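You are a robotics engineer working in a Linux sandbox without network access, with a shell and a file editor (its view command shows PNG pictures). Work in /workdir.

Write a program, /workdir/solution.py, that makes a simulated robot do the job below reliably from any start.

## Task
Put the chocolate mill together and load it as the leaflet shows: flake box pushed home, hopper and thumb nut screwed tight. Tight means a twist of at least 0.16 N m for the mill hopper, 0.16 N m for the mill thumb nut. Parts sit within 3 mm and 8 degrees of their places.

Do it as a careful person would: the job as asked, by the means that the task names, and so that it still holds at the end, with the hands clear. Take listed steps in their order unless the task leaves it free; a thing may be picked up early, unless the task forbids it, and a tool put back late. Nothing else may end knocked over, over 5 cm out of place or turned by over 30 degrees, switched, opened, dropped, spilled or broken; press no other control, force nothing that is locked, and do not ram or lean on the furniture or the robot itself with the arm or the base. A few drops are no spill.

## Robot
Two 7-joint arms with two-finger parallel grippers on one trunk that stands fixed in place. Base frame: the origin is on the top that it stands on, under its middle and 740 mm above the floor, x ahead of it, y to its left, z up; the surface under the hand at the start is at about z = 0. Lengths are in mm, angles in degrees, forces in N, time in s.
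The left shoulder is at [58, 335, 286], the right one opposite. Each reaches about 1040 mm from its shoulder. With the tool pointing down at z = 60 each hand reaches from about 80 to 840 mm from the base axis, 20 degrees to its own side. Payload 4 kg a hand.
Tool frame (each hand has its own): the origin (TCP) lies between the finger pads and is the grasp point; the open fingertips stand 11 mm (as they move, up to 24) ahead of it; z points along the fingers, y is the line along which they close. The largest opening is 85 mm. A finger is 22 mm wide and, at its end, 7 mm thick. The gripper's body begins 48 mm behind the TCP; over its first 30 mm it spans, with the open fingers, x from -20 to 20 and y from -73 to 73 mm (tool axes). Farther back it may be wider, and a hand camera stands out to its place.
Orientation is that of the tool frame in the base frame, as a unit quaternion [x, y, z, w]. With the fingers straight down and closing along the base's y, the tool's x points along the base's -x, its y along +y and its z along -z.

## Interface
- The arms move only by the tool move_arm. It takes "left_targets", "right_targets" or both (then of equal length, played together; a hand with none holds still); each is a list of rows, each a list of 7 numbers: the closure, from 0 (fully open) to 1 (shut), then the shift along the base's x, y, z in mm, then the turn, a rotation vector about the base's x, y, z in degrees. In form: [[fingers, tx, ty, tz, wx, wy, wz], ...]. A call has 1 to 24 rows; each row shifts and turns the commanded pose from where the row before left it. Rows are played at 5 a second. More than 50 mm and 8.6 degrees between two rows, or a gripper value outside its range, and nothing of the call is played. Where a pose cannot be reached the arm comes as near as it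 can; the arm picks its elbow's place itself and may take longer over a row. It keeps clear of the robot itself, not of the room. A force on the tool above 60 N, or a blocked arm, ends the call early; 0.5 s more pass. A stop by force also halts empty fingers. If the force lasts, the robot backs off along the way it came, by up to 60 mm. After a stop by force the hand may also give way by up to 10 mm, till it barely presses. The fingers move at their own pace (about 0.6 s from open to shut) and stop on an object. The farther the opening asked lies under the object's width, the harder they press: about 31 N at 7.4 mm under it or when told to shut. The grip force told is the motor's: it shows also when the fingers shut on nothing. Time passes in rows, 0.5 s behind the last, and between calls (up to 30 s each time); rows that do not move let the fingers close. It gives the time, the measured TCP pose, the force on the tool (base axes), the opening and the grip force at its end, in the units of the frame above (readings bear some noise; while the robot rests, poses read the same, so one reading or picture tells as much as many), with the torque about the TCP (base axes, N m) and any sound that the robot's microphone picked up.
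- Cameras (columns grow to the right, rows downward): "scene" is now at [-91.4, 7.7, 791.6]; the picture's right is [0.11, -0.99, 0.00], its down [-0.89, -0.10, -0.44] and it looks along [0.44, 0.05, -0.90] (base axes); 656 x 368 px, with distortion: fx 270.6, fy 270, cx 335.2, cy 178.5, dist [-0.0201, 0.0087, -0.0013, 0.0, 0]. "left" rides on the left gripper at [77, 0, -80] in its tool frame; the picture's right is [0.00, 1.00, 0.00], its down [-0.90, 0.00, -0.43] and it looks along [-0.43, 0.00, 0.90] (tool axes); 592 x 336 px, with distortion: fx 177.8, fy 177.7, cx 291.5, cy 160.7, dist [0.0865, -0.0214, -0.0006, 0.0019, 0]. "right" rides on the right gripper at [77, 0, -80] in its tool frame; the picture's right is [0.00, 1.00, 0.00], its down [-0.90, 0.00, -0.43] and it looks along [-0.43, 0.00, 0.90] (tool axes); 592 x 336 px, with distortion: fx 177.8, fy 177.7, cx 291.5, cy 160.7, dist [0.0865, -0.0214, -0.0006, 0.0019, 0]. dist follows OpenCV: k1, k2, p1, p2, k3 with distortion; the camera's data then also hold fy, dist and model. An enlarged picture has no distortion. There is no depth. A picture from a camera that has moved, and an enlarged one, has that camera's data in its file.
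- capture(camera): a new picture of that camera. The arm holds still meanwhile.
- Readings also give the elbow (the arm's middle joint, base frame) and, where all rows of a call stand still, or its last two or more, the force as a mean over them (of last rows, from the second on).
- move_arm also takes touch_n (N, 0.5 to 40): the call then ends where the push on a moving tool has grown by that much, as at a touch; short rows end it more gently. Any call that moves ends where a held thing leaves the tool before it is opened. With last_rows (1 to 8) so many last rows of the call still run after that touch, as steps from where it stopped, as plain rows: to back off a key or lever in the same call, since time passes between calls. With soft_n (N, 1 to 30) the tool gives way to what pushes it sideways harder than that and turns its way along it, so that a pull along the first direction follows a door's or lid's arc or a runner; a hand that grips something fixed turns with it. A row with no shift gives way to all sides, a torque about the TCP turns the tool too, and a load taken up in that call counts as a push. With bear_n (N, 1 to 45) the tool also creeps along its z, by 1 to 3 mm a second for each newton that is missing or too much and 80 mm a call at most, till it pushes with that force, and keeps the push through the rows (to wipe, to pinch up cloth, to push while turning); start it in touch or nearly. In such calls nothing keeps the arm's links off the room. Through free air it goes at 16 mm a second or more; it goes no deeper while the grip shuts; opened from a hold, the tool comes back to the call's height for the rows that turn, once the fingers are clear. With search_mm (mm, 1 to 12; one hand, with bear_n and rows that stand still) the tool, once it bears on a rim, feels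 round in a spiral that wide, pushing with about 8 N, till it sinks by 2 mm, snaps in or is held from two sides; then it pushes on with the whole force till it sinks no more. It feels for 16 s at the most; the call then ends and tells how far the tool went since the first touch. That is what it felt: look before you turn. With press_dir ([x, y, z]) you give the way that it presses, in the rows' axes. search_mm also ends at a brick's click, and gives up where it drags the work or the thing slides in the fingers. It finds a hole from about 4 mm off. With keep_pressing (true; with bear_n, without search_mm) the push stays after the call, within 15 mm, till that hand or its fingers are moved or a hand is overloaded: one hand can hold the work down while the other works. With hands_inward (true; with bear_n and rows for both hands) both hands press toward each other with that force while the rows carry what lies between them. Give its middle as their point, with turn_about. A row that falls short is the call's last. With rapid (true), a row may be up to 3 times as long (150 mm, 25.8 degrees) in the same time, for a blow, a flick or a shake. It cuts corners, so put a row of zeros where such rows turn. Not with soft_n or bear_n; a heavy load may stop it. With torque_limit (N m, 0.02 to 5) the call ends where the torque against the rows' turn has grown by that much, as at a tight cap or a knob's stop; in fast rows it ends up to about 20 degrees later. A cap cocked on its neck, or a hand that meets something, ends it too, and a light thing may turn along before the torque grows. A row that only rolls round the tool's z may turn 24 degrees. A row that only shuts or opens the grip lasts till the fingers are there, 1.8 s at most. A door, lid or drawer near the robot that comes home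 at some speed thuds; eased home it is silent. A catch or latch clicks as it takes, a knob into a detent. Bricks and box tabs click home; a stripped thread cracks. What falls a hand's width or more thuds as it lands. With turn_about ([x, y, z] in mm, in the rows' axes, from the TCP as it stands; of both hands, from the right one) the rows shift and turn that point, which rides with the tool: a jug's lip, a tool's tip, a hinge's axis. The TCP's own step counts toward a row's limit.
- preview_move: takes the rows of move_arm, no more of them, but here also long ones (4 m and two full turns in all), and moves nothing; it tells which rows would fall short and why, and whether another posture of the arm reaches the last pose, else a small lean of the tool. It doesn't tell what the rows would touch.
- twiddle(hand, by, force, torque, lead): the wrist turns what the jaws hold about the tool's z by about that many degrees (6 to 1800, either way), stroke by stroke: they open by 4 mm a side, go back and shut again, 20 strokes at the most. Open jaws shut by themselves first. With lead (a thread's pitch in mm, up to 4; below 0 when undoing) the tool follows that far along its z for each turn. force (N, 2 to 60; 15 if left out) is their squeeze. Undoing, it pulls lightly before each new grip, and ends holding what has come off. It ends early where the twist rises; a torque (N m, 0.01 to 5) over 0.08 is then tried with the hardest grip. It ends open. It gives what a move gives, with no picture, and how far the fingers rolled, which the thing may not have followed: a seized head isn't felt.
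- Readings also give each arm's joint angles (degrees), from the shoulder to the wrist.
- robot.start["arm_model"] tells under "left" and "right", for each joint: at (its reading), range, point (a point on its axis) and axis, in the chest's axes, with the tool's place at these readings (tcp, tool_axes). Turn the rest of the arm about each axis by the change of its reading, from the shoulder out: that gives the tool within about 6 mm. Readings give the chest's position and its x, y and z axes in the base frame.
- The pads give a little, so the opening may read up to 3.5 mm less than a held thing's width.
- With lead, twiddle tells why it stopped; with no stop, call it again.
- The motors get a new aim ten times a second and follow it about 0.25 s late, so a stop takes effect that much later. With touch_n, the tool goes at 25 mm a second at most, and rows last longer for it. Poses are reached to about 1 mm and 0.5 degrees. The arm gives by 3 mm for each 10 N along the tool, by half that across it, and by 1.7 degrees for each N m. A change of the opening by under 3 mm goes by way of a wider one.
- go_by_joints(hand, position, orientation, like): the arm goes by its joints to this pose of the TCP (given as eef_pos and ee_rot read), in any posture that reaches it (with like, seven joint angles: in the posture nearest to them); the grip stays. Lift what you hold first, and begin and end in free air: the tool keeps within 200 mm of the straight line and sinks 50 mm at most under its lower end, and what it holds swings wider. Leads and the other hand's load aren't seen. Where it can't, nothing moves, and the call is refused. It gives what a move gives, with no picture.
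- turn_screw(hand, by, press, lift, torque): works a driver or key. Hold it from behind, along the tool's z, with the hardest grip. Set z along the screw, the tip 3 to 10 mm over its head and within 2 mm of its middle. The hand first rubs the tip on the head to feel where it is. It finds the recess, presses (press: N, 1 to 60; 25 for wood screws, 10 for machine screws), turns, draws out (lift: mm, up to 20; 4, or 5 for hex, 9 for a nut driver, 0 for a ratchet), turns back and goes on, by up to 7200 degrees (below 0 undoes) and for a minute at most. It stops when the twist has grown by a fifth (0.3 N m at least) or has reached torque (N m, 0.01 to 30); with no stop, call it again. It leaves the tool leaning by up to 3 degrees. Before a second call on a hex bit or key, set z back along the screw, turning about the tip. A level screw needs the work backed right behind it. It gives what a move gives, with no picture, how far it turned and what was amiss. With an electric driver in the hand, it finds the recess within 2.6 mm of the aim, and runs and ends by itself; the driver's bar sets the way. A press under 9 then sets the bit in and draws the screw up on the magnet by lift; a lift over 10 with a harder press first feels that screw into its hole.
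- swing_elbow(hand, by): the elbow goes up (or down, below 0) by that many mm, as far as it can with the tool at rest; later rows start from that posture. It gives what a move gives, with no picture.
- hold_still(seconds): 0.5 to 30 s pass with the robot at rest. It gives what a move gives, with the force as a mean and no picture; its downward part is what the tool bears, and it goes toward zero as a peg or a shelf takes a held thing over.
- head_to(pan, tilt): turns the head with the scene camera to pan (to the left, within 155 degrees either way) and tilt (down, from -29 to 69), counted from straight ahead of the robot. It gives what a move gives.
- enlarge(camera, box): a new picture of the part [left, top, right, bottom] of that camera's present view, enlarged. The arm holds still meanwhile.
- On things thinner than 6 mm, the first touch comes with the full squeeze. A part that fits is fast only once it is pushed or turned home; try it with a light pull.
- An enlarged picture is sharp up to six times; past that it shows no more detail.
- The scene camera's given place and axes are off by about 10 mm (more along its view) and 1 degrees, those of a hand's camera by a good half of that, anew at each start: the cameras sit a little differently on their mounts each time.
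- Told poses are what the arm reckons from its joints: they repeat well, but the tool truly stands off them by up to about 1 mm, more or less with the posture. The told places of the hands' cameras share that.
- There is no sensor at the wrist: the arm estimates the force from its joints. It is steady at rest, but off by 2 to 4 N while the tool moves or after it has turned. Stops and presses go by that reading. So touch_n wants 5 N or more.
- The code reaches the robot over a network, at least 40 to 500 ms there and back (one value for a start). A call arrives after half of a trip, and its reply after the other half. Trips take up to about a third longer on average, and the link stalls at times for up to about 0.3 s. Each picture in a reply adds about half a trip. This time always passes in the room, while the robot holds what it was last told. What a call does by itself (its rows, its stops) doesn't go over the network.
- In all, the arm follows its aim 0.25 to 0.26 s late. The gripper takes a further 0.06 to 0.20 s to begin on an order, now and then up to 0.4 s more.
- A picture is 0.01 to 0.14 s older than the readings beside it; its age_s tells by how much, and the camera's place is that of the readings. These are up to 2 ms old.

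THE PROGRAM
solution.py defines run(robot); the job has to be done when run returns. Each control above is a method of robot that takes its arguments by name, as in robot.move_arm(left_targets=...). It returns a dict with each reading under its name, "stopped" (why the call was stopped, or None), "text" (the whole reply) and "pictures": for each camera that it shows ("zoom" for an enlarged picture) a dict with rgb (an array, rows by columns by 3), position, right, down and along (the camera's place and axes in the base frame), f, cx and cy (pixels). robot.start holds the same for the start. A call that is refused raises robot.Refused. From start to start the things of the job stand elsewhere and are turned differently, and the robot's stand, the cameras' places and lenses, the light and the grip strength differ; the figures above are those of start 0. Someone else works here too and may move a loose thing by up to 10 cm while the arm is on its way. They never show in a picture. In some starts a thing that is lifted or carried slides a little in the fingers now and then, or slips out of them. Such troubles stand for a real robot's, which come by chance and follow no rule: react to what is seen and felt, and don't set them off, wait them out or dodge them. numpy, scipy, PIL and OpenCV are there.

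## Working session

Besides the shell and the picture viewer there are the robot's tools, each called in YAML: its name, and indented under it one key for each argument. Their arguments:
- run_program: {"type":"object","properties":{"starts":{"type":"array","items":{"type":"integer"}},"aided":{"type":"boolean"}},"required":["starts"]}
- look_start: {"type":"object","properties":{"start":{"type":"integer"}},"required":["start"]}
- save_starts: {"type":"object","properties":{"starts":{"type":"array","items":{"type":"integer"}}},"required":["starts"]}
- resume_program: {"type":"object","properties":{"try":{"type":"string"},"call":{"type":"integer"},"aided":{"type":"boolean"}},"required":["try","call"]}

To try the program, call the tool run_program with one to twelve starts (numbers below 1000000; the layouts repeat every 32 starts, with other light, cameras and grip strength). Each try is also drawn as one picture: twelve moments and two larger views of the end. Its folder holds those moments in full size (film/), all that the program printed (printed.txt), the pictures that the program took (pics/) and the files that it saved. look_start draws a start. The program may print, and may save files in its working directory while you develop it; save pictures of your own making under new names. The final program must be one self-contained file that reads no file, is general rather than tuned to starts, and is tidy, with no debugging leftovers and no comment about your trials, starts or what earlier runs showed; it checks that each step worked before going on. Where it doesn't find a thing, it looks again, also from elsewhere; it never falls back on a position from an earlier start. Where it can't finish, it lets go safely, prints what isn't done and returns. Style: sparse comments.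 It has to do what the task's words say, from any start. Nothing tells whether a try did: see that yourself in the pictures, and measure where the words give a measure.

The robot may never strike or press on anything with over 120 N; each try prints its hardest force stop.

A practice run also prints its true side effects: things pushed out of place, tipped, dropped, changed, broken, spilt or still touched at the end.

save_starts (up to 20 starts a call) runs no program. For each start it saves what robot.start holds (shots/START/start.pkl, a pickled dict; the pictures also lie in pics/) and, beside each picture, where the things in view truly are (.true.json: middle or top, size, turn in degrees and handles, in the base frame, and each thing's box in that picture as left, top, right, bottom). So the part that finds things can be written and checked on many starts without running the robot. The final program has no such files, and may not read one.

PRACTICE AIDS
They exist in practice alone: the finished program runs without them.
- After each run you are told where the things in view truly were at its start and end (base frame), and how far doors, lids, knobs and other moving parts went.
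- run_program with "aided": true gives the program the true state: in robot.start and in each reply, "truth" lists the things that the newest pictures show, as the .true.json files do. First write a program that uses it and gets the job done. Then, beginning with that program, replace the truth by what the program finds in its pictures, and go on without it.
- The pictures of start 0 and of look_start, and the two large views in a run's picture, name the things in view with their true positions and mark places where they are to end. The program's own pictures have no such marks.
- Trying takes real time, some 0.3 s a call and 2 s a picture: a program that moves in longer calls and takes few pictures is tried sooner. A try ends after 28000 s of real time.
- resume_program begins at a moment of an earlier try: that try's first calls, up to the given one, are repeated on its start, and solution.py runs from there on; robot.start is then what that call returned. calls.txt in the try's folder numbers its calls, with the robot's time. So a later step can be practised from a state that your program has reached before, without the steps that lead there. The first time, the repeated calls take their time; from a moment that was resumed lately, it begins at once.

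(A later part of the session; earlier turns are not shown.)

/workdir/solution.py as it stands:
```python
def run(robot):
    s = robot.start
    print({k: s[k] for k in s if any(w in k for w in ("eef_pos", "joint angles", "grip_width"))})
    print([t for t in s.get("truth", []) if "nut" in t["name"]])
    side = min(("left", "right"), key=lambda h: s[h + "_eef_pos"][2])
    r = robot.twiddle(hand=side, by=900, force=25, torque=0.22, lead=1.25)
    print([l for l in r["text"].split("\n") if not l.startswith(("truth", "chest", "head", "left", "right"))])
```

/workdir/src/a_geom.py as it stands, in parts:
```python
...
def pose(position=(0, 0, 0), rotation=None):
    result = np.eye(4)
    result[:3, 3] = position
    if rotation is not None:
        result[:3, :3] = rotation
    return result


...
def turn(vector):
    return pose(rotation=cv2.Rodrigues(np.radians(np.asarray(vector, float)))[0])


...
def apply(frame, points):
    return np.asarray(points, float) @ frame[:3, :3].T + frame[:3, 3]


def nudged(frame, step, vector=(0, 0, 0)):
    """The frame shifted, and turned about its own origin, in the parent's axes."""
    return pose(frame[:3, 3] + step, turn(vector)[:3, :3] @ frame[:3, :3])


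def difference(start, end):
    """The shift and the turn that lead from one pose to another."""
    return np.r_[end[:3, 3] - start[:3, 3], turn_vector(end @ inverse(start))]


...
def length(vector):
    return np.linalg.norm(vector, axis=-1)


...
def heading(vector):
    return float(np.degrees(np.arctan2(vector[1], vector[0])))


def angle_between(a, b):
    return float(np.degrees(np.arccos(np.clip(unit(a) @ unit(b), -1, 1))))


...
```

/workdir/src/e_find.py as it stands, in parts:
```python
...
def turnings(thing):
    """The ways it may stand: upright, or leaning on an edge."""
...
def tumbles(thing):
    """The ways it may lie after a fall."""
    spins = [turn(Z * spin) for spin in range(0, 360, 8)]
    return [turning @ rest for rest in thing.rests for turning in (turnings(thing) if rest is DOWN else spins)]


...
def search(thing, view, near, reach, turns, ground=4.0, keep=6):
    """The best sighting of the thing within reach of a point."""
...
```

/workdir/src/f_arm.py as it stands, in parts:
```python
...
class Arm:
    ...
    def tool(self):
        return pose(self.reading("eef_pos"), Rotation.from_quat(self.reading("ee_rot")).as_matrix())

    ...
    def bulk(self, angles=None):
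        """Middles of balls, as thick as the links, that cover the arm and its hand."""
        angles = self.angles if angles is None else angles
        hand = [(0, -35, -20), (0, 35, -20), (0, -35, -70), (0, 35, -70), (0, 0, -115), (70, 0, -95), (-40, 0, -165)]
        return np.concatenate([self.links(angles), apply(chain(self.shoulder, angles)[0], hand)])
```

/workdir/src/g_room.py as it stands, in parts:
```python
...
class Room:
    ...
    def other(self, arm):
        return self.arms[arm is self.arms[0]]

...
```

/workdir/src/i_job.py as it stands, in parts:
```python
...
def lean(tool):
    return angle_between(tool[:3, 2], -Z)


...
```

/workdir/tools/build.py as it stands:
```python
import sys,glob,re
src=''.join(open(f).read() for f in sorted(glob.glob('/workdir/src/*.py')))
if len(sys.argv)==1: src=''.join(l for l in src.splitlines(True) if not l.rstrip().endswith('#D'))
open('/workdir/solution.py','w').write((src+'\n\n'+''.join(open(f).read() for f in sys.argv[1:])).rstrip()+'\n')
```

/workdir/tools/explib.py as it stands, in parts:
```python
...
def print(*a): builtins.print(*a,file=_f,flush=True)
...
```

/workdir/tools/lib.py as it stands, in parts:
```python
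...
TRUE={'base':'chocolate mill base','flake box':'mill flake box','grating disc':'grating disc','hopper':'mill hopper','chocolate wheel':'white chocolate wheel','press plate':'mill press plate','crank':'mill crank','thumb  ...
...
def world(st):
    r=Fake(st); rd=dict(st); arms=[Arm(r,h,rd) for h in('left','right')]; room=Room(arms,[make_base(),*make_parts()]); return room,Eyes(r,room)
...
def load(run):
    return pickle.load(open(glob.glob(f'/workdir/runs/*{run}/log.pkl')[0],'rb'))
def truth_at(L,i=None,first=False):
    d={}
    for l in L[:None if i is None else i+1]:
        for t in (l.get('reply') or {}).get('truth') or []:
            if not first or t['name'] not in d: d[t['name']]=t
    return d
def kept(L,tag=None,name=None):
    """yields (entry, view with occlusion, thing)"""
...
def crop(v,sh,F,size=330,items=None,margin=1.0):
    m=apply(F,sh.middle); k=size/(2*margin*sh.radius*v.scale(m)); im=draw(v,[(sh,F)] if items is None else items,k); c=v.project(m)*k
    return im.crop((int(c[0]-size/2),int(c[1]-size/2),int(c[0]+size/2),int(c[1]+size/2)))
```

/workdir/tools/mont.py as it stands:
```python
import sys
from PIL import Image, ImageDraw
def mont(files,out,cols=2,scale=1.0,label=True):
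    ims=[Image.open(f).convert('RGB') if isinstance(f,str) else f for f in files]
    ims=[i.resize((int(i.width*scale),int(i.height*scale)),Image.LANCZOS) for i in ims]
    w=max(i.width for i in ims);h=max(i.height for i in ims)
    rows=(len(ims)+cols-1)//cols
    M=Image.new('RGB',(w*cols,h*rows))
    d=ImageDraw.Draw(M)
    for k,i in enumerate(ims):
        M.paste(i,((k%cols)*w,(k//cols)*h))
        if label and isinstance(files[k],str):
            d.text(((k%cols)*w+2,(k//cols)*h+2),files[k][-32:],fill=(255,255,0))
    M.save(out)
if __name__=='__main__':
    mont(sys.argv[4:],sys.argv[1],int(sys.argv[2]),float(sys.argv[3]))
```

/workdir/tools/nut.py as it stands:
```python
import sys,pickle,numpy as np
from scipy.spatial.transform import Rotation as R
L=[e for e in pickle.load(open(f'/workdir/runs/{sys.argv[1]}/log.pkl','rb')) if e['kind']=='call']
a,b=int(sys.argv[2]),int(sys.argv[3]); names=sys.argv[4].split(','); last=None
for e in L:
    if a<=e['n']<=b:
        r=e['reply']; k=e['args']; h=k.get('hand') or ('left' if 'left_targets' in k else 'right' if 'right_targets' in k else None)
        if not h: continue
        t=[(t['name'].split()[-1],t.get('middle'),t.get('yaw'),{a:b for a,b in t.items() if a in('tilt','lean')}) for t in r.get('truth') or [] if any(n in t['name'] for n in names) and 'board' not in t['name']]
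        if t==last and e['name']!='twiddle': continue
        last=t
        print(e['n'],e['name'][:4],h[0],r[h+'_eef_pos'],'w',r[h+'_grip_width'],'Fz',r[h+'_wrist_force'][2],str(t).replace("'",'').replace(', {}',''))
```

```bash
cd /workdir && python3 tools/build.py tools/dev.py && cat tools/lib.py && grep -n "keep(" src/*.py | sed 's/.*keep(/keep(/' | cut -c1-200
```

```text
import pickle,sys,glob,json,time,os
sys.path.insert(0,'/workdir/tools')
from mont import *
for _f in sorted(glob.glob('/workdir/src/*.py')): exec(compile(open(_f).read(),_f,'exec'))
np.set_printoptions(precision=2,suppress=True,linewidth=170)
def draw(view,items,k=1,col=(0,255,255),d0=0.4):
    im=cv2.resize(view.rgb,None,fx=k,fy=k,interpolation=cv2.INTER_CUBIC)
    for sh,T in items:
        p,d=sh.edges(apply(inverse(T),view.frame[:3,3]))
        ok=view.covers(apply(T,p)); p,d=p[ok],d[ok]
        a=(view.project(apply(T,p-d0*d))+0.5)*k-0.5;b=(view.project(apply(T,p+d0*d))+0.5)*k-0.5
        for u,v in zip(a,b): cv2.line(im,tuple((u*16).astype(int).tolist()),tuple((v*16).astype(int).tolist()),col,1,cv2.LINE_AA,4)
    return Image.fromarray(im)
def shot(s):
    st=pickle.load(open(f'/workdir/shots/{s}/start.pkl','rb')); d={}
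    for f in glob.glob(f'/workdir/shots/{s}/pics/*.true.json'):
        for t in json.load(open(f))['things']: d[t['name']]=t
    return st,d
TRUE={'base':'chocolate mill base','flake box':'mill flake box','grating disc':'grating disc','hopper':'mill hopper','chocolate wheel':'white chocolate wheel','press plate':'mill press plate','crank':'mill crank','thumb nut':'mill thumb nut'}
def true_frame(th,t): return pose(t['centre'])@turn(Z*t['yaw'])@pose(-th.shape.middle)
class Fake:
    class Refused(Exception): pass
    def __init__(s,st): s.start=st
def world(st):
    r=Fake(st); rd=dict(st); arms=[Arm(r,h,rd) for h in('left','right')]; room=Room(arms,[make_base(),*make_parts()]); return room,Eyes(r,room)
QUIET=False
def note(*a):
    if not QUIET: print(*(f'{v:.2f}' if isinstance(v,float) else v for v in a))
def P(T): return 'None' if T is None else f"{T[:3,3]} yaw {heading(T[:3,0]):.1f} tilt {angle_between(T[:3,2],Z):.1f}"
def keep(*a,**k): pass
def load(run):
    return pickle.load(open(glob.glob(f'/workdir/runs/*{run}/log.pkl')[0],'rb'))
def truth_at(L,i=None,first=False):
    d={}
    for l in L[:None if i is None else i+1]:
        for t in (l.get('reply') or {}).get('truth') or []:
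            if not first or t['name'] not in d: d[t['name']]=t
    return d
def kept(L,tag=None,name=None):
    """yields (entry, view with occlusion, thing)"""
    w=Worker(Fake(L[0]['reply'])); th={t.name:t for t in w.room.things}
    for e in L:
        if e['kind']=='call': w.arms[0].readings.update(e['reply'])
        if e['kind']=='keep' and tag in (None,e['tag']) and name in (None,e['name']):
            c=L[e['pic']]; cam=c['args']['camera']; arm={'left':w.arms[0],'right':w.arms[1]}.get(cam)
            if arm: arm.wood=e['wood']
            v=w.eyes.view(list(c['reply']['pictures'].values())[0],arm); v.frame=e['cam']; e['camera']=cam
            yield e,v,th[e['name']]
def label(im,text):
    ImageDraw.Draw(im).text((3,3),text,fill=(255,0,0),font_size=14); return im
def crop(v,sh,F,size=330,items=None,margin=1.0):
    m=apply(F,sh.middle); k=size/(2*margin*sh.radius*v.scale(m)); im=draw(v,[(sh,F)] if items is None else items,k); c=v.project(m)*k
    return im.crop((int(c[0]-size/2),int(c[1]-size/2),int(c[0]+size/2),int(c[1]+size/2)))
keep("pin", thing, view, near=near, reach=reach, found=(found.frame, found.quality))  #D
keep("head", base, view)  #D
keep("measure", thing, view, found=frame)  #D
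keep("base", base, view, found=frame)  #D
keep("load", part, view, found=best.frame, tool=arm.tool)  #D
keep("calib", base, view, found=frame, tool=arm.tool, side=arm.side)  #D
keep("seat", part, view, found=best.frame, others={t.name: t.frame for t in self.room.besides(part, 220)})  #D
```

```bash
cd /workdir && cat > tmp/n1.py <<'EOF'
exec(open('/workdir/tools/lib.py').read())
QUIET=True
rows=[];ims=[]
part=int(sys.argv[1])
for d in sorted(glob.glob('/workdir/runs/01[89]*/log.pkl')+glob.glob('/workdir/runs/02[024]*/log.pkl'))[part::2]:
    L=pickle.load(open(d,'rb'))
    for e,v,th in kept(L,'pin'):
        if not th.rests or e['found'][1]<0.55: continue
        t=truth_at(L,e['pic']).get(TRUE[th.name])
        if not t or length(np.array(t['centre'])[:2]-e['near'][:2])>e['reach']+10: continue
        if th.name!='thumb nut' and e['found'][1]<0.8: continue
        g=4.0 if e['camera']=='scene' else max(t['foot_top_z'][0],0)
        a=search(th,v,e['near'],e['reach'],turnings(th),g); b=search(th,v,e['near'],e['reach'],tumbles(th),g)
        rows.append(dict(run=d.split('/')[3],call=e['call'],name=th.name,cam=e['camera'],tilt=t.get('tilt',0),aq=a.quality,am=a.merit,bq=b.quality,bm=b.merit,at=angle_between(a.frame[:3,2],Z),bt=angle_between(b.frame[:3,2],Z),
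           im=np.array(crop(v,th.shape,a.frame,130,[],1.2)) if th.name=='thumb nut' else None))
pickle.dump(rows,open(f'/workdir/tmp/n1_{part}.pkl','wb'))
EOF
export OMP_NUM_THREADS=1; (python3 tmp/n1.py 0 & python3 tmp/n1.py 1; wait); cat > tmp/n2.py <<'EOF'
import pickle,numpy as np
R=pickle.load(open('/workdir/tmp/n1_0.pkl','rb'))+pickle.load(open('/workdir/tmp/n1_1.pkl','rb'))
f=lambda r:f"{r['run']} {r['call']} {r['cam'][0]} true {r['tilt']} up {r['aq']:.2f} {r['am']:.1f} t{r['at']:.0f} fall {r['bq']:.2f} {r['bm']:.1f} t{r['bt']:.0f} ratio {r['bm']/max(r['am'],.01):.2f}"
for n in sorted({r['name'] for r in R}):
    S=[r for r in R if r['name']==n]; U=sorted([r for r in S if r['tilt']<60],key=lambda r:-r['bm']/max(r['am'],.01)); F=sorted([r for r in S if r['tilt']>=60],key=lambda r:r['bm']/max(r['am'],.01))
    print('==',n,len(U),len(F))
    for r in U[:5 if 'nut' in n else 2]+F[:14 if 'nut' in n else 2]: print('  ',f(r))
EOF
python3 tmp/n2.py
```

```text
== chocolate wheel 99 0
   019_start46 44 s true 0 up 0.84 12.0 t1 fall 0.63 6.4 t80 ratio 0.53
   022_start51 44 s true 13 up 0.87 12.3 t13 fall 0.63 6.1 t88 ratio 0.49
== crank 46 3
   024_start23 41 s true 20 up 0.82 21.7 t21 fall 0.57 8.8 t84 ratio 0.41
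   022_start51 248 l true 12 up 0.83 16.0 t12 fall 0.50 3.7 t155 ratio 0.23
   019_start64 239 r true 86 up 0.27 -4.5 t3 fall 0.82 14.8 t87 ratio 1477.59
   019_start46 49 r true 86 up 0.34 -2.3 t6 fall 0.82 14.8 t89 ratio 1484.10
== flake box 2 0
   022_start51 71 l true 0 up 0.81 31.2 t1 fall 0.85 23.4 t177 ratio 0.75
   019_start46 97 l true 0 up 0.84 32.0 t0 fall 0.77 18.3 t178 ratio 0.57
== grating disc 65 10
   019_start43 85 l true 0 up 0.82 14.3 t0 fall 0.84 11.6 t180 ratio 0.81
   022_start99 96 l true 0 up 0.83 13.4 t0 fall 0.75 10.3 t165 ratio 0.77
   019_start34 208 s true 138 up 0.50 2.4 t41 fall 0.75 8.3 t139 ratio 3.39
   019_start34 309 s true 138 up 0.50 2.5 t41 fall 0.75 8.5 t139 ratio 3.44
== hopper 70 4
   020_start66 120 l true 11 up 0.81 19.6 t11 fall 0.60 10.4 t171 ratio 0.53
   019_start65 105 r true 0 up 0.82 20.0 t0 fall 0.60 10.4 t177 ratio 0.52
   020_start66 166 l true 166 up 0.65 12.0 t14 fall 0.82 22.3 t166 ratio 1.86
   020_start66 170 l true 166 up 0.57 7.8 t14 fall 0.80 20.0 t166 ratio 2.55
== press plate 65 0
   024_start25 41 s true 0 up 0.80 15.7 t0 fall 0.67 8.5 t106 ratio 0.54
   020_start75 42 s true 0 up 0.80 16.5 t0 fall 0.65 8.1 t105 ratio 0.49
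== thumb nut 87 8
   020_start70 227 r true 31 up 0.95 6.9 t24 fall 0.66 4.8 t150 ratio 0.70
   022_start49 50 r true 0 up 0.96 7.0 t3 fall 0.67 4.9 t176 ratio 0.69
   022_start98 266 r true 0 up 0.90 7.5 t1 fall 0.63 5.0 t178 ratio 0.67
   020_start66 385 r true 0 up 0.85 6.7 t1 fall 0.60 4.5 t179 ratio 0.66
   020_start73 279 r true 0 up 0.80 5.0 t16 fall 0.55 3.3 t179 ratio 0.66
   024_start27 301 r true 180 up 0.80 7.1 t2 fall 0.78 8.5 t179 ratio 1.20
   024_start27 267 r true 180 up 0.77 6.7 t11 fall 0.76 8.5 t175 ratio 1.27
   024_start27 318 r true 180 up 0.82 6.3 t0 fall 0.77 8.3 t179 ratio 1.30
   024_start27 273 l true 180 up 0.78 5.9 t1 fall 0.77 8.3 t179 ratio 1.40
   024_start27 281 r true 180 up 0.74 5.7 t1 fall 0.80 8.2 t177 ratio 1.44
   024_start27 245 r true 90 up 0.52 1.9 t32 fall 0.87 7.8 t90 ratio 4.03
   024_start27 251 l true 90 up 0.43 0.4 t30 fall 0.81 4.7 t91 ratio 10.91
   024_start27 241 r true 90 up 0.39 -0.1 t30 fall 0.78 5.6 t92 ratio 557.68
```

```bash
cd /workdir && python3 - <<'EOF'
import pickle
L=[e for e in pickle.load(open('/workdir/runs/024_start26/log.pkl','rb')) if e['kind']=='call']
for e in L:
    if e['n'] in (182,187,258): print(e['n'],e['reply']['stopped'],[l for l in e['reply']['text'].split('\n') if not l.startswith(('truth','chest','head','left_','right_'))])
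L=[e for e in pickle.load(open('/workdir/runs/024_start27/log.pkl','rb')) if e['kind']=='call']
print([e['reply']['stopped'] for e in L if e['name']=='twiddle'][:5])
EOF
grep -E "^ *[0-9.]+ +# (188|189|19[0-9]|20[0-9]) |GRIP press" runs/024_start26/out.txt | sed 's/F \[.*J \[/J [/' | cut -c1-210 | head -24; grep -l "out of reach" runs/0[12]*/out.txt | tr '\n' ' '; grep -h -o "(row [0-9]*: [^;]*" runs/0[12]*/out.txt | sed 's/(row [0-9]*: //' | sort | uniq -c
```

```text
182 None ['clock: 381.9', 'left hand out of reach, approached as far as the arm can: row 2 (row 2: the arm would meet the other arm; short by 39.0 mm and 1.0 degrees)', "left joints allow a turn about the tool's z of: [0.0, -210.0]"]
187 None ['clock: 391.4', 'left hand out of reach, approached as far as the arm can: row 8 (row 8: the arm would meet the other arm; short by 10.0 mm and 0.0 degrees)', "left joints allow a turn about the tool's z of: [30.0, 0.0]"]
258 None ['clock: 490.3', "left joints allow a turn about the tool's z of: [130.0, -250.0]"]
['the twist at the wrist rose to the torque asked for', None, 'the grip shut on nothing', 'the jaws are shut, and hold nothing', 'the jaws are shut, and hold nothing']
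 378.9 GRIP press plate left 14.40 -0.55 [ 161.63 -245.86   65.21] yaw -94.4 tilt 179.6
 387.4 GRIP press plate left 14.40 -0.55 [ 163.74 -246.17   65.82] yaw 176.3 tilt 179.7
 394.7    # 188 move l 12  [165.7, -205.8, 280.3] J [71, 35, -16, 64, 9, 82, 24] 
 396.5    # 189 move l 5  [167.8, -196.3, 177.1] J [73, 38, -10, 77, 7, 66, 10] 
 396.5 GRIP press plate left 14.40 -0.55 [ 162.26 -245.6    65.69] yaw -93.2 tilt 179.8
 399.2    # 192 move l 2  [164.7, -227.7, 139.9] J [74, 44, -10, 74, 8, 63, 9] ['left hand out of reach, approached as far as the arm can: row 2 (row 2: the arm would meet the other arm; shor']
 400.9    # 193 go_b l 0  [164.2, -227.6, 140.0] J [68, 45, -21, 74, 16, 64, 3] 
 404.2    # 194 move l 12  [196.4, -242.4, 280.0] J [63, 44, -34, 52, 23, 89, 64] 
 406.5    # 195 move l 7  [212.2, -247.8, 176.1] J [59, 51, -38, 62, 29, 76, 90] 
 406.5 GRIP press plate left 14.40 -0.55 [ 163.49 -245.76   65.33] yaw 162.5 tilt 179.6
 409.4    # 198 move l 2  [176.4, -248.1, 132.6] J [61, 53, -39, 67, 32, 71, 95] ['left hand out of reach, approached as far as the arm can: row 2 (row 2: the arm would meet the other arm; shor']
 410.6    # 199 move l 2  [212.3, -261.1, 174.5] J [59, 53, -41, 57, 32, 79, 104] 
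 410.6 GRIP press plate left 14.40 -0.55 [ 163.28 -245.74   65.11] yaw 163.9 tilt 179.5
 413.5    # 202 move l 2  [181.5, -252.9, 137.8] J [61, 53, -40, 66, 33, 72, 98] ['left hand out of reach, approached as far as the arm can: row 2 (row 2: the arm would meet the other arm; shor']
 414.7    # 203 move l 2  [211.3, -260.2, 175.4] J [60, 53, -40, 57, 31, 80, 103] 
 414.7 GRIP press plate left 14.40 -0.55 [ 162.92 -245.69   65.74] yaw 163.6 tilt 179.4
 418.1    # 206 move l 2  [182.5, -253.7, 138.6] J [61, 54, -40, 64, 32, 73, 99] ['left hand out of reach, approached as far as the arm can: row 2 (row 2: the arm would meet the other arm; shor']
 418.1    # 207 go_by_joints REFUSED it found no way there; nothing moved
 422.1    # 208 move l 12  [163.0, -235.4, 341.5] J [68, 42, -34, 43, 22, 100, 50] 
 425.3    # 209 move l 12  [139.1, -202.9, 274.6] J [72, 35, -18, 66, 10, 82, -27] 
 426.8 GRIP press plate left 14.40 -0.55 [ 162.13 -246.39   65.28] yaw 176.0 tilt 179.9
 439.8 GRIP press plate left 14.40 -0.55 [ 162.06 -245.94   64.96] yaw -92.8 tilt 179.9
 448.6 GRIP press plate left 14.40 -0.55 [ 163.48 -246.2    65.73] yaw 161.9 tilt 179.7
 451.4 GRIP press plate left 14.40 -0.55 [ 164.2  -247.08   64.9 ] yaw -100.1 tilt 180.0
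runs/010_start3/out.txt runs/021_start71/out.txt runs/024_start26/out.txt       1 joint 4 at its end (1 is at the should']
     42 the arm would meet the other arm
```

```bash
cd /workdir && cat > tmp/c1.py <<'EOF'
exec(open('/workdir/tools/lib.py').read())
def gaps(a,b):
    d=cdist(a.bulk(),b.bulk()); l=d[12:40]; i=np.unravel_index(l.argmin(),l.shape); h=d[40:]; j=np.unravel_index(h.argmin(),h.shape)
    return l.min(),int(i[0]+12),int(i[1]),h.min(),int(j[0]),int(j[1])
ok=[];seen=set()
for d in sorted(glob.glob('/workdir/runs/01[89]*/log.pkl')+glob.glob('/workdir/runs/02[0124]*/log.pkl')):
    L=pickle.load(open(d,'rb')); room,eyes=world(L[0]['reply'])
    for e in L:
        if e['kind']=='call' and e['name']=='move_arm':
            room.arms[0].readings.update(e['reply']); a=room.arms['right_targets' in e['args']]; g=gaps(a,room.other(a))
            s=f"{d[14:26]} {e['n']} {a.side[0]} {a.tool[:3,3].round()} hd {heading(a.tool[:3,0]):.0f} lean {lean(a.tool):.0f} links {g[0]:.0f} {g[1:3]} hand {g[3]:.0f} {g[4:]}"
            if 'other arm' in e['reply']['text']:
                key=tuple((a.tool[:3,3]/8).round())
                if key not in seen: print(s)
                seen.add(key)
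            elif 'start26' not in d: ok.append((g[0],g[3],s))
print('ok'); [print(o[2]) for o in sorted(ok)[:4]]; [print(o[2]) for o in sorted(ok,key=lambda o:o[1])[:4]]
EOF
python3 tmp/c1.py
```

```text
021_start71/ 113 r [ 30. 157. 176.] hd 44 lean 15 links 120 (29, 14) hand 110 (5, 8)
024_start26/ 182 l [ 163. -223.  147.] hd -95 lean 0 links 149 (39, 9) hand 105 (5, 8)
024_start26/ 187 l [ 163. -246.  191.] hd 176 lean 0 links 135 (39, 11) hand 91 (5, 9)
024_start26/ 192 l [ 165. -228.  140.] hd -93 lean 0 links 147 (39, 9) hand 107 (5, 7)
024_start26/ 198 l [ 176. -248.  133.] hd 166 lean 0 links 139 (39, 9) hand 105 (5, 7)
024_start26/ 202 l [ 182. -253.  138.] hd 164 lean 0 links 141 (39, 9) hand 107 (5, 7)
024_start26/ 226 l [ 164. -246.  124.] hd 162 lean 0 links 130 (38, 9) hand 104 (2, 6)
024_start26/ 227 l [ 167. -246.  128.] hd 162 lean 0 links 132 (39, 9) hand 106 (2, 6)
ok
021_start71/ 130 r [ 26. 148.  68.] hd 45 lean 15 links 109 (29, 12) hand 115 (5, 4)
021_start71/ 128 r [ 29. 148.  82.] hd 45 lean 15 links 112 (29, 12) hand 118 (5, 5)
021_start71/ 134 r [ 19. 141.  89.] hd 44 lean 15 links 112 (29, 12) hand 121 (5, 5)
021_start71/ 133 r [ 19. 140.  33.] hd 44 lean 15 links 121 (29, 11) hand 122 (5, 3)
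020_start74/ 65 r [123. 196. 283.] hd 152 lean 0 links 153 (39, 13) hand 94 (5, 12)
022_start97/ 156 l [ 199. -333.   46.] hd -135 lean 0 links 139 (34, 9) hand 105 (5, 4)
022_start97/ 153 l [ 198. -334.   96.] hd -135 lean 0 links 140 (39, 8) hand 105 (5, 6)
022_start97/ 159 l [ 199. -334.   96.] hd -135 lean 0 links 139 (37, 9) hand 106 (5, 6)
```

```bash
cd /workdir && cat src/a_geom.py > solution.py && cat >> solution.py <<'EOF'
import re
def run(robot):
    s = robot.start
    tool = pose(s["left_eef_pos"], Rotation.from_quat(s["left_ee_rot"]).as_matrix())
    for way, z in ((40, 65), (40, 20), (70, 65), (10, 65), (40, 170)):
        out = []
        for roll in range(-180, 180, 30):
            d = apply(turn(Z * way), X)
            a = pose(np.array([58, -335, z]) + 230 * d) @ turn(Z * (way + 180 + roll)) @ turn(X * 180)
            rows = [[0.36, *difference(tool, nudged(tool, a[:3,3]-tool[:3,3]))], [0.36, 0, 0, 0, *difference(tool, a)[3:]]] + [[0.36, *(-8 * d), 0, 0, 0]] * 20
            t = robot.preview_move(left_targets=[[float(v) for v in r] for r in rows])["text"]
            if roll == -180 and way == 40 and z == 65: print(t[:500])
            m = re.search(r"row (\d+): ([^;]*); short by ([\d.]+)", t)
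            out.append(f"{roll}:{230 - 8 * (int(m[1]) - 2) + float(m[3]):.0f}{'' if 'other arm' in m[2] else m[2][:8]}" if m else f"{roll}:-")
        print(way, z, *out)
EOF
```

```text
(no output)
```

resume_program:
  try: "024_start26"
  call: 179
  aided: true

```text
start 26: the program ran to its end; ended at 399 s after 60 calls; force stops 0; side effects: none; picture: runs/033_start26/film.png
truly, at the start (base frame, mm): chocolate mill base middle [325.0, -38.0, 77.0], turned 156.0 degrees; mill flake box middle [374.0, 175.0, 26.0], turned 26.0 degrees; grating disc middle [241.0, 314.0, 17.0], turned -167.0 degrees; white chocolate wheel middle [376.0, -189.0, 13.0], turned 93.0 degrees; mill press plate middle [162.0, -246.0, 26.0], turned 80.0 degrees; mill crank middle [174.0, -455.0, 22.0], turned 34.0 degrees; mill hopper middle [366.0, 350.0, 28.0], turned 174.0 degrees; mill thumb nut middle [327.0, -372.0, 16.0], turned 43.0 degrees; chocolate mill leaflet middle [551.0, -142.0, 133.0], turned -95.0 degrees; marble disc board middle [275.0, 222.0, 4.0], turned -78.0 degrees; marble crank board middle [282.0, -317.0, 4.0], turned -124.0 degrees
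truly, at the end (base frame, mm): chocolate mill base middle [325.0, -39.0, 77.0], turned 156.0 degrees; mill flake box middle [321.0, -46.0, 34.0], turned 156.0 degrees; grating disc middle [316.0, -59.0, 71.0], turned 162.0 degrees; white chocolate wheel middle [316.0, -59.0, 77.0], turned 92.0 degrees; mill press plate middle [162.0, -246.0, 26.0], turned 80.0 degrees; mill crank middle [174.0, -455.0, 22.0], turned 34.0 degrees; mill hopper middle [316.0, -59.0, 88.0], turned 58.0 degrees; mill thumb nut middle [327.0, -372.0, 16.0], turned 43.0 degrees; marble crank board middle [282.0, -317.0, 4.0], turned -124.0 degrees; chocolate mill leaflet middle [551.0, -142.0, 133.0], turned -95.0 degrees
left hand would fall short: row 18, 19, 20, 21, 22 (row 18: the arm would meet the other arm; short by 11.0 mm and 0.0 degrees; no clear posture reaches the last pose from here; it does with the tool turned by [-19.0, 23.0, 0.0] degrees about the base axes)
40 65 -180:113 -150:114the arm  -120:121the arm  -90:134the arm  -60:126 -30:144 0:157the arm  30:143the arm  60:121 90:134the arm  120:125the arm  150:112
40 20 -180:119 -150:119 -120:121 -90:134the arm  -60:125 -30:142the arm  0:157the arm  30:142the arm  60:122 90:134the arm  120:125the arm  150:118
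70 65 -180:112the arm  -150:112 -120:118the arm  -90:132the arm  -60:124 -30:145 0:155the arm  30:145 60:124 90:132the arm  120:124the arm  150:111
10 65 -180:115the arm  -150:114the arm  -120:125the arm  -90:136the arm  -60:126 -30:141the arm  0:158the arm  30:140the arm  60:125the arm  90:136the arm  120:125the arm  150:114the arm 
40 170 -180:125 -150:123 -120:129 -90:136the arm  -60:134 -30:153 0:167 30:151 60:129 90:135 120:124 150:125
```

```bash
cd /workdir && python3 tools/build.py tools/dev.py; sed -i "s/t.get('middle')/t.get('centre')/" tools/nut.py; grep -E "crank" runs/024_start29/out.txt | cut -c1-170 | awk '$1>300'; python3 tools/nut.py 024_start29 190 380 base,crank | cut -c1-190 | awk '{k=$0; sub(/^[^(]*/,"",k); if(k!=l) print; l=k}' | sed 's/\.0//g; s/{tilt: /t/g; s/}//g' | head -70
```

```text
 445.3 pin crank [ 403.03 -109.36   13.98] yaw -108.9 tilt 86.2 0.77
 445.3 GRIP crank right 22 4.50 [ 414.5  -179.65   30.07] yaw -18.1 tilt 168.0
 448.7 measure crank [ 402.1  -108.48   14.01] yaw -109.4 tilt 86.5 [-0.93  0.88  0.03  0.85  0.05 -0.41] 0.76 0.73
 462.7 load crank [ 0.84  0.1  -1.12 -0.23 -0.05  0.03] 0.77 (0, 0, 0)
 474.1 pin crank [ 432.65 -139.11   17.  ] yaw -8.6 tilt 10.6 0.17
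 474.1 leads crank [(0.76, [427.0, -163.0]), (0.04, [534.0, -299.0]), (0.03, [430.0, -330.0]), (0.01, [388.0, -310.0])]
 474.1 pin crank [ 482.61 -136.59   15.47] yaw 173.7 tilt 95.8 0.79
 474.1 SETBACK crank it lies otherwise than it seemed
 483.5 pin crank [ 481.71 -136.32   13.94] yaw 172.6 tilt 86.8 0.74
 483.5 GRIP crank right 22 4.50 [ 414.79 -161.74   29.45] yaw -96.2 tilt 166.9
 489.2 measure crank [ 482.21 -136.91   14.16] yaw 172.8 tilt 86.4 [ 0.5  -0.59 -0.92 -0.34  0.48  0.16] 0.72 0.72
 503.5 load crank [ 0.35  0.19 -0.92 -0.48 -0.45  0.29] 0.76 (0, 0, 0)
 514.5 pin crank [ 481.43 -152.18   26.35] yaw -174.9 tilt 81.5 0.44
 514.5 leads crank [(0.71, [424.0, -178.0]), (0.05, [535.0, -295.0]), (0.05, [431.0, -325.0]), (0.01, [388.0, -306.0])]
 514.5 pin crank [ 473.47 -138.81   14.87] yaw -174.1 tilt 97.4 0.75
 514.5 SETBACK crank it lies otherwise than it seemed
 522.8 pin crank [ 473.79 -139.75   13.95] yaw -175.5 tilt 86.7 0.74
 522.8 GRIP crank right 22 4.50 [ 413.75 -178.48   29.48] yaw -84.4 tilt 167.2
 526.4 measure crank [ 474.05 -140.19   14.19] yaw -175.7 tilt 86.3 [ 0.26 -0.43 -0.23 -0.42 -0.31 -0.31] 0.74 0.74
 539.5 load crank [ 1.08  0.13 -1.53 -0.54 -0.7   0.48] 0.79 (0, 0, 0)
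 551.1 pin crank [ 483.8  -138.3    16.49] yaw -175.4 tilt 13.5 0.62
 551.1 GRIP crank right 26 -0.45 [ 481.65 -132.38   42.48] yaw 4.6 tilt 166.5
 554.8 measure crank [ 482.34 -133.22   10.98] yaw -172.0 tilt 11.4 [-1.46  5.08 -5.51  2.21  0.39  3.31] 0.43 0.43
 554.8 pin crank [ 483.72 -132.85    1.96] yaw -175.6 tilt 1.4 0.82
 554.8 measure crank [ 482.2  -133.31   -0.2 ] yaw -176.1 tilt 0.0 [ -1.6    4.99 -16.69  13.4   -1.94  -1.05] 0.79 0.79
 554.8 GRIP crank right 26 -0.45 [ 479.21 -133.51   26.37] yaw 3.9 tilt 180.0
 557.3 measure crank [ 481.95 -132.29   -0.2 ] yaw -176.1 tilt 0.0 [-0.26  1.03 -0.    0.   -0.   -0.01] 0.80 0.80
 569.3 load crank [ 0.3  -0.41 -0.8   0.09 -0.29 -0.71] 0.74 (0, 0, 0)
 569.3 LINE UP crank [-5.39 10.12 -1.23  0.11 -0.   -6.72] held [ 3.22  0.07 25.9 ] 0.30
 574.1 load crank [ 0.51  0.04 -0.6  -0.06  0.26 -0.02] 0.71 (0, 0, 0)
 574.1 LINE UP crank [ 0.93 -0.05  1.29 -0.08 -0.04 -0.27] held [ 3.72  0.11 25.29] 0.04
 580.9 LOWERED crank [-0.09 -0.13  0.17]
 585.5 SEAT crank [ 0.02  0.65  1.64 -0.    9.96 -0.4 ] 0.86
190 move l [183.9, 40.4, 83.5] w 37.2 Fz 0.1 [(base, [385, 174, 77], -96, t0), (crank, [414, -143, 13], -110, t86)]
237 move r [413.9, -179.5, 29.6] w 22 Fz -1.9 [(base, [385, 174, 77], -96, t0), (crank, [414, -143, 13], -111, t86)]
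238 move r [414.1, -179.5, 90.9] w 22 Fz -1.4 [(base, [385, 174, 77], -96, t0), (crank, [414, -143, 74], -111, t86)]
239 move r [392.2, -159.9, 109.3] w 22 Fz -1.2 [(base, [385, 174, 77], -96, t0), (crank, [411, -165, 75], -170, t42)]
240 move r [409, -123.5, 74.9] w 22 Fz 0.7 [(base, [385, 174, 77], -96, t0), (crank, [441, -139, 58], -180, t10)]
242 move r [408.4, -118.5, 59.7] w 22 Fz -0.3 [(base, [385, 176, 78], -96, t1), (crank, [440, -134, 43], 180, t11)]
243 move r [411.7, -117, 58.3] w 22 Fz 0.2 [(base, [385, 177, 78], -96, t1), (crank, [444, -132, 42], -180, t12)]
244 move r [412, -114.7, 60.5] w 31.2 Fz 0.6 [(base, [386, 178, 79], -97, t2), (crank, [450, -155, 13], 172, t86)]
245 move r [409.6, -78.4, 73.8] w 31.2 Fz -0.5 [(base, [386, 199, 88], -99, t13), (crank, [450, -155, 13], 172, t86)]
246 move r [415.7, -134.8, 125.9] w 85.2 Fz -0.7 [(base, [380, 187, 77], -103, t0), (crank, [450, -155, 13], 172, t86)]
260 move r [415.3, -162.2, 29.5] w 21.6 Fz 0.8 [(base, [380, 187, 77], -103, t0), (crank, [450, -155, 13], 171, t86)]
261 move r [415, -162.2, 90] w 21.6 Fz -1.1 [(base, [380, 187, 77], -103, t0), (crank, [450, -155, 74], 171, t86)]
263 move r [403.8, -134, 119.5] w 21.6 Fz -2.4 [(base, [380, 187, 77], -103, t0), (crank, [434, -149, 100], 178, t16)]
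264 move r [408.3, -123.4, 74.6] w 21.6 Fz -1 [(base, [380, 187, 77], -103, t0), (crank, [440, -139, 59], 180, t10)]
266 move r [411, -120.4, 57.1] w 21.6 Fz -0.3 [(base, [380, 188, 77], -103, t1), (crank, [443, -136, 42], 180, t11)]
267 move r [411.4, -119, 57.9] w 21.6 Fz -0.2 [(base, [380, 188, 77], -103, t1), (crank, [443, -134, 42], 180, t11)]
268 move r [411.3, -118.9, 58.2] w 31.2 Fz 0 [(base, [380, 188, 77], -103, t1), (crank, [446, -164, 13], -177, t86)]
269 move r [410.8, -73.3, 79.1] w 31.2 Fz 1.4 [(base, [380, 188, 77], -103, t0), (crank, [446, -164, 13], -177, t86)]
284 move r [413.5, -178.9, 29.1] w 21.6 Fz 0.2 [(base, [380, 188, 77], -103, t0), (crank, [446, -165, 13], -177, t87)]
285 move r [413.8, -178.7, 90.7] w 21.6 Fz 0 [(base, [380, 188, 77], -103, t0), (crank, [446, -165, 75], -177, t87)]
286 move r [403.6, -135.4, 119.9] w 21.6 Fz -0.6 [(base, [380, 188, 77], -103, t0), (crank, [433, -150, 100], 178, t16)]
287 move r [408.5, -124.3, 75.8] w 21.6 Fz 1.3 [(base, [380, 188, 77], -103, t0), (crank, [440, -140, 60], 179, t10)]
289 move r [412.5, -119.9, 62.6] w 21.6 Fz -0.6 [(base, [380, 188, 77], -103, t0), (crank, [445, -135, 47], 179, t12)]
290 move r [413.9, -119.7, 62.7] w 21.6 Fz -0.6 [(base, [380, 188, 77], -103, t0), (crank, [446, -134, 47], 180, t12)]
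291 move r [414.2, -119.5, 62.2] w 30.8 Fz 0.3 [(base, [380, 188, 77], -103, t0), (crank, [453, -133, 22], -177, t0)]
305 move r [479, -132, 26.5] w 26 Fz 1.2 [(base, [380, 188, 77], -103, t0), (crank, [453, -133, 22], -176, t0)]
306 move r [478.5, -131.9, 126.8] w 26 Fz -2.5 [(base, [380, 188, 77], -103, t0), (crank, [452, -133, 122], -176, t0)]
307 move r [407.5, 168.3, 256.7] w 26 Fz -2 [(base, [380, 188, 77], -103, t0), (crank, [405, 142, 252], -95, t0)]
312 move r [402.3, 178.4, 258.1] w 26 Fz -1.4 [(base, [380, 188, 77], -103, t0), (crank, [396, 153, 253], -102, t1)]
315 move r [402.2, 177.3, 186.6] w 26 Fz -0.3 [(base, [380, 188, 77], -103, t0), (crank, [396, 152, 182], -103, t0)]
316 move r [402.2, 177.6, 187.6] w 26 Fz -0.4 [(base, [380, 188, 77], -103, t0), (crank, [396, 152, 183], -103, t0)]
317 move r [402.2, 178.1, 156.4] w 26 Fz 3.3 [(base, [380, 188, 77], -103, t0), (crank, [396, 153, 152], -103, t0)]
318 move r [402.3, 178, 156.3] w 35.2 Fz -0.8 [(base, [380, 188, 77], -103, t0), (crank, [396, 151, 148], -103, t10)]
338 move r [402.4, 181.8, 178.6] w 28.8 Fz 0.1 [(base, [380, 188, 77], -103, t0), (crank, [396, 151, 149], -103, t10)]
341 twid r [402.6, 182.6, 174.4] w 42 Fz 1.1 [(base, [380, 188, 77], -103, t0), (crank, [396, 153, 149], -103, t7)]
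342 twid r [402.7, 181.9, 172.4] w 42 Fz -0.6 [(base, [380, 188, 77], -103, t0), (crank, [396, 154, 151], -103, t3)]
346 move r [402.6, 182.5, 172.7] w 29.6 Fz 0.1 [(base, [380, 188, 77], -103, t0), (crank, [396, 154, 151], -104, t3)]
353 move r [402.6, 182.5, 172.8] w 29.6 Fz -0.1 [(base, [380, 188, 77], -103, t0), (crank, [396, 154, 151], -105, t3)]
355 move r [402.6, 182.5, 172.8] w 30 Fz -0.1 [(base, [380, 188, 77], -103, t0), (crank, [395, 154, 151], -105, t3)]
```

```bash
cd /workdir && for s in 23 25; do awk '{printf "%s%s ", substr($4,1,1), ($4=="enlarge"||$4=="twiddle")?$1:""}' runs/023_start$s/calls.txt | sed 's/m /m/g' | grep -o -E '.{330}$'; echo; done; ls runs/023_start23/pics | grep png | tail -22 | tr '\n' ' ';  ls runs/023_start25/pics | grep png | tail -22 | tr '\n' ' '; cat tools/mont.py
```

```text
e154 mmmmmmme162 e163 mmmmme169 e170 me172 e173 me175 mmmmmme182 mmmmme188 e189 me191 mmmmmmme199 e200 mmmmmmmmme210 e211 mme214 e215 me217 mmmmmme224 mmmmmmmme233 e234 me236 mmmmmmme244 e245 mmmmme251 e252 mme255 e256 me258 mmmmmme265 e266 e267 me269 mmmmme275 e276 mmmmt281 t282 t283 mmmmmmmmmmmmmmmmmmmmmmmmmmmmmmmme316 e317 mm

 mmmmmmme141 e142 mmmmmt148 mmmmmmmmmmmmme162 e163 mmmme168 e169 me171 mmmmme177 e178 mmmmmmme186 e187 me189 e190 me192 mmmmme198 e199 mmmmmmmme208 e209 mmmme214 e215 me217 me219 mmmmme225 e226 mmmmmmme234 e235 me237 e238 me240 mmmmmme247 e248 e249 me251 mmmmmme258 e259 mmmmt264 t265 t266 mmmmmmmmmmmmmmmmmmmmmmmmmmmme295 e296 mm

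250_zoom.png 251_zoom.png 253_zoom.png 261_zoom.png 271_zoom.png 272_zoom.png 274_zoom.png 282_zoom.png 283_zoom.png 290_zoom.png 291_zoom.png 294_zoom.png 295_zoom.png 297_zoom.png 304_zoom.png 305_zoom.png 306_zoom.png 309_zoom.png 315_zoom.png 316_zoom.png 360_zoom.png 361_zoom.png 233_zoom.png 243_zoom.png 244_zoom.png 250_zoom.png 251_zoom.png 253_zoom.png 255_zoom.png 261_zoom.png 262_zoom.png 271_zoom.png 272_zoom.png 274_zoom.png 275_zoom.png 277_zoom.png 285_zoom.png 286_zoom.png 287_zoom.png 289_zoom.png 296_zoom.png 297_zoom.png 336_zoom.png 337_zoom.png import sys
from PIL import Image, ImageDraw
def mont(files,out,cols=2,scale=1.0,label=True):
    ims=[Image.open(f).convert('RGB') if isinstance(f,str) else f for f in files]
    ims=[i.resize((int(i.width*scale),int(i.height*scale)),Image.LANCZOS) for i in ims]
    w=max(i.width for i in ims);h=max(i.height for i in ims)
    rows=(len(ims)+cols-1)//cols
    M=Image.new('RGB',(w*cols,h*rows))
    d=ImageDraw.Draw(M)
    for k,i in enumerate(ims):
        M.paste(i,((k%cols)*w,(k//cols)*h))
        if label and isinstance(files[k],str):
            d.text(((k%cols)*w+2,(k//cols)*h+2),files[k][-32:],fill=(255,255,0))
    M.save(out)
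if __name__=='__main__':
    mont(sys.argv[4:],sys.argv[1],int(sys.argv[2]),float(sys.argv[3]))
```

```bash
cd /workdir && python3 tools/mont.py tmp/v.png 3 0.6 runs/023_start23/pics/{294,297,304}_zoom.png runs/023_start25/pics/{274,277,285}_zoom.png
```

```text
(no output)
```

View /workdir/tmp/v.png

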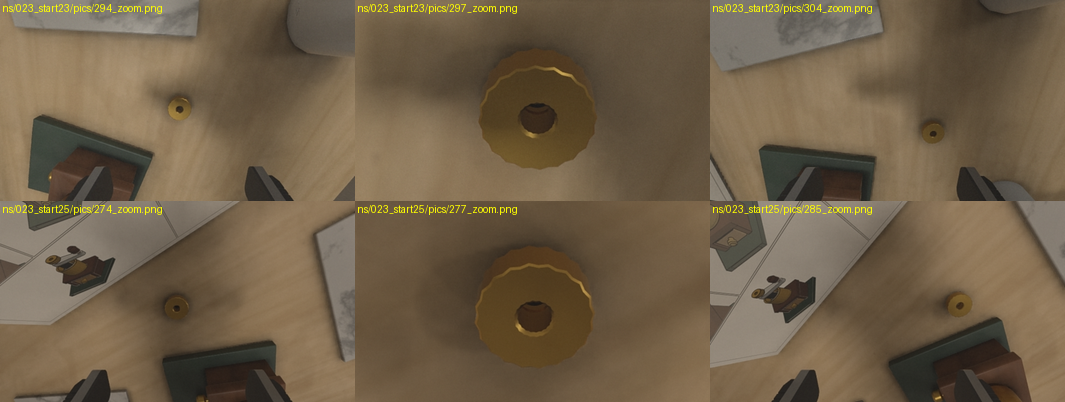

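```bash
cd /workdir && cat > tmp/t1.py <<'EOF'
import glob,re,numpy as np
rows=[]
for f in glob.glob('/workdir/runs/0[12]*/out.txt'):
    L=[l for l in open(f) if '#' in l]
    for i,l in enumerate(L):
        if 'twid' in l and 'twid' not in L[i-1]:
            g=lambda l:(np.array(eval(re.search(r'(\[[^\]]*\]) F',l)[1])),eval(re.search(r'J (\[[^\]]*\])',l)[1]))
            p,j=g(L[i-1]); q,_=g(l)
            rows.append((j[3],'nut' if '1.25' in l else 'hop',(q-p).round(1).tolist(),f[14:26]))
for r in sorted(rows)[:14]: print(r)
EOF
python3 tmp/t1.py; grep walls runs/024_start27/out.txt | cut -c1-200; cat tmp/s1.py | head -60
```

```text
(24, 'nut', [-0.4, -2.3, 3.8], '024_start27/')
(53, 'nut', [-0.4, -1.1, -3.1], '020_start76/')
(53, 'nut', [-0.4, -0.7, -2.2], '021_start76/')
(54, 'nut', [-0.9, -0.8, -3.4], '019_start44/')
(54, 'nut', [-0.3, 0.9, -2.9], '015_start12/')
(58, 'nut', [0.4, 0.7, -2.0], '024_start29/')
(64, 'hop', [0.0, -0.3, -3.2], '024_start29/')
(68, 'nut', [-0.1, 0.8, -3.7], '021_start103')
(69, 'nut', [0.0, 0.8, -3.4], '021_start71/')
(69, 'nut', [0.8, -1.1, -1.7], '016_start39/')
(72, 'hop', [-0.6, 1.0, -3.9], '014_start7/o')
(73, 'hop', [0.1, 0.2, -5.0], '020_start73/')
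(73, 'hop', [0.7, 0.6, -4.3], '020_start71/')
(74, 'hop', [-0.6, 0.0, -3.8], '016_start39/')
  14.3 walls [385, 800, 760] [array([386.4 , -71.13]), array([344.75, 459.85])]
exec(open('/workdir/tools/sim.py').read())
for n in map(int,sys.argv[1:]):
    t=time.time(); sim,w=scene(n); print(n,play(sim,w),sim.rows,round(time.time()-t),flush=True)
```

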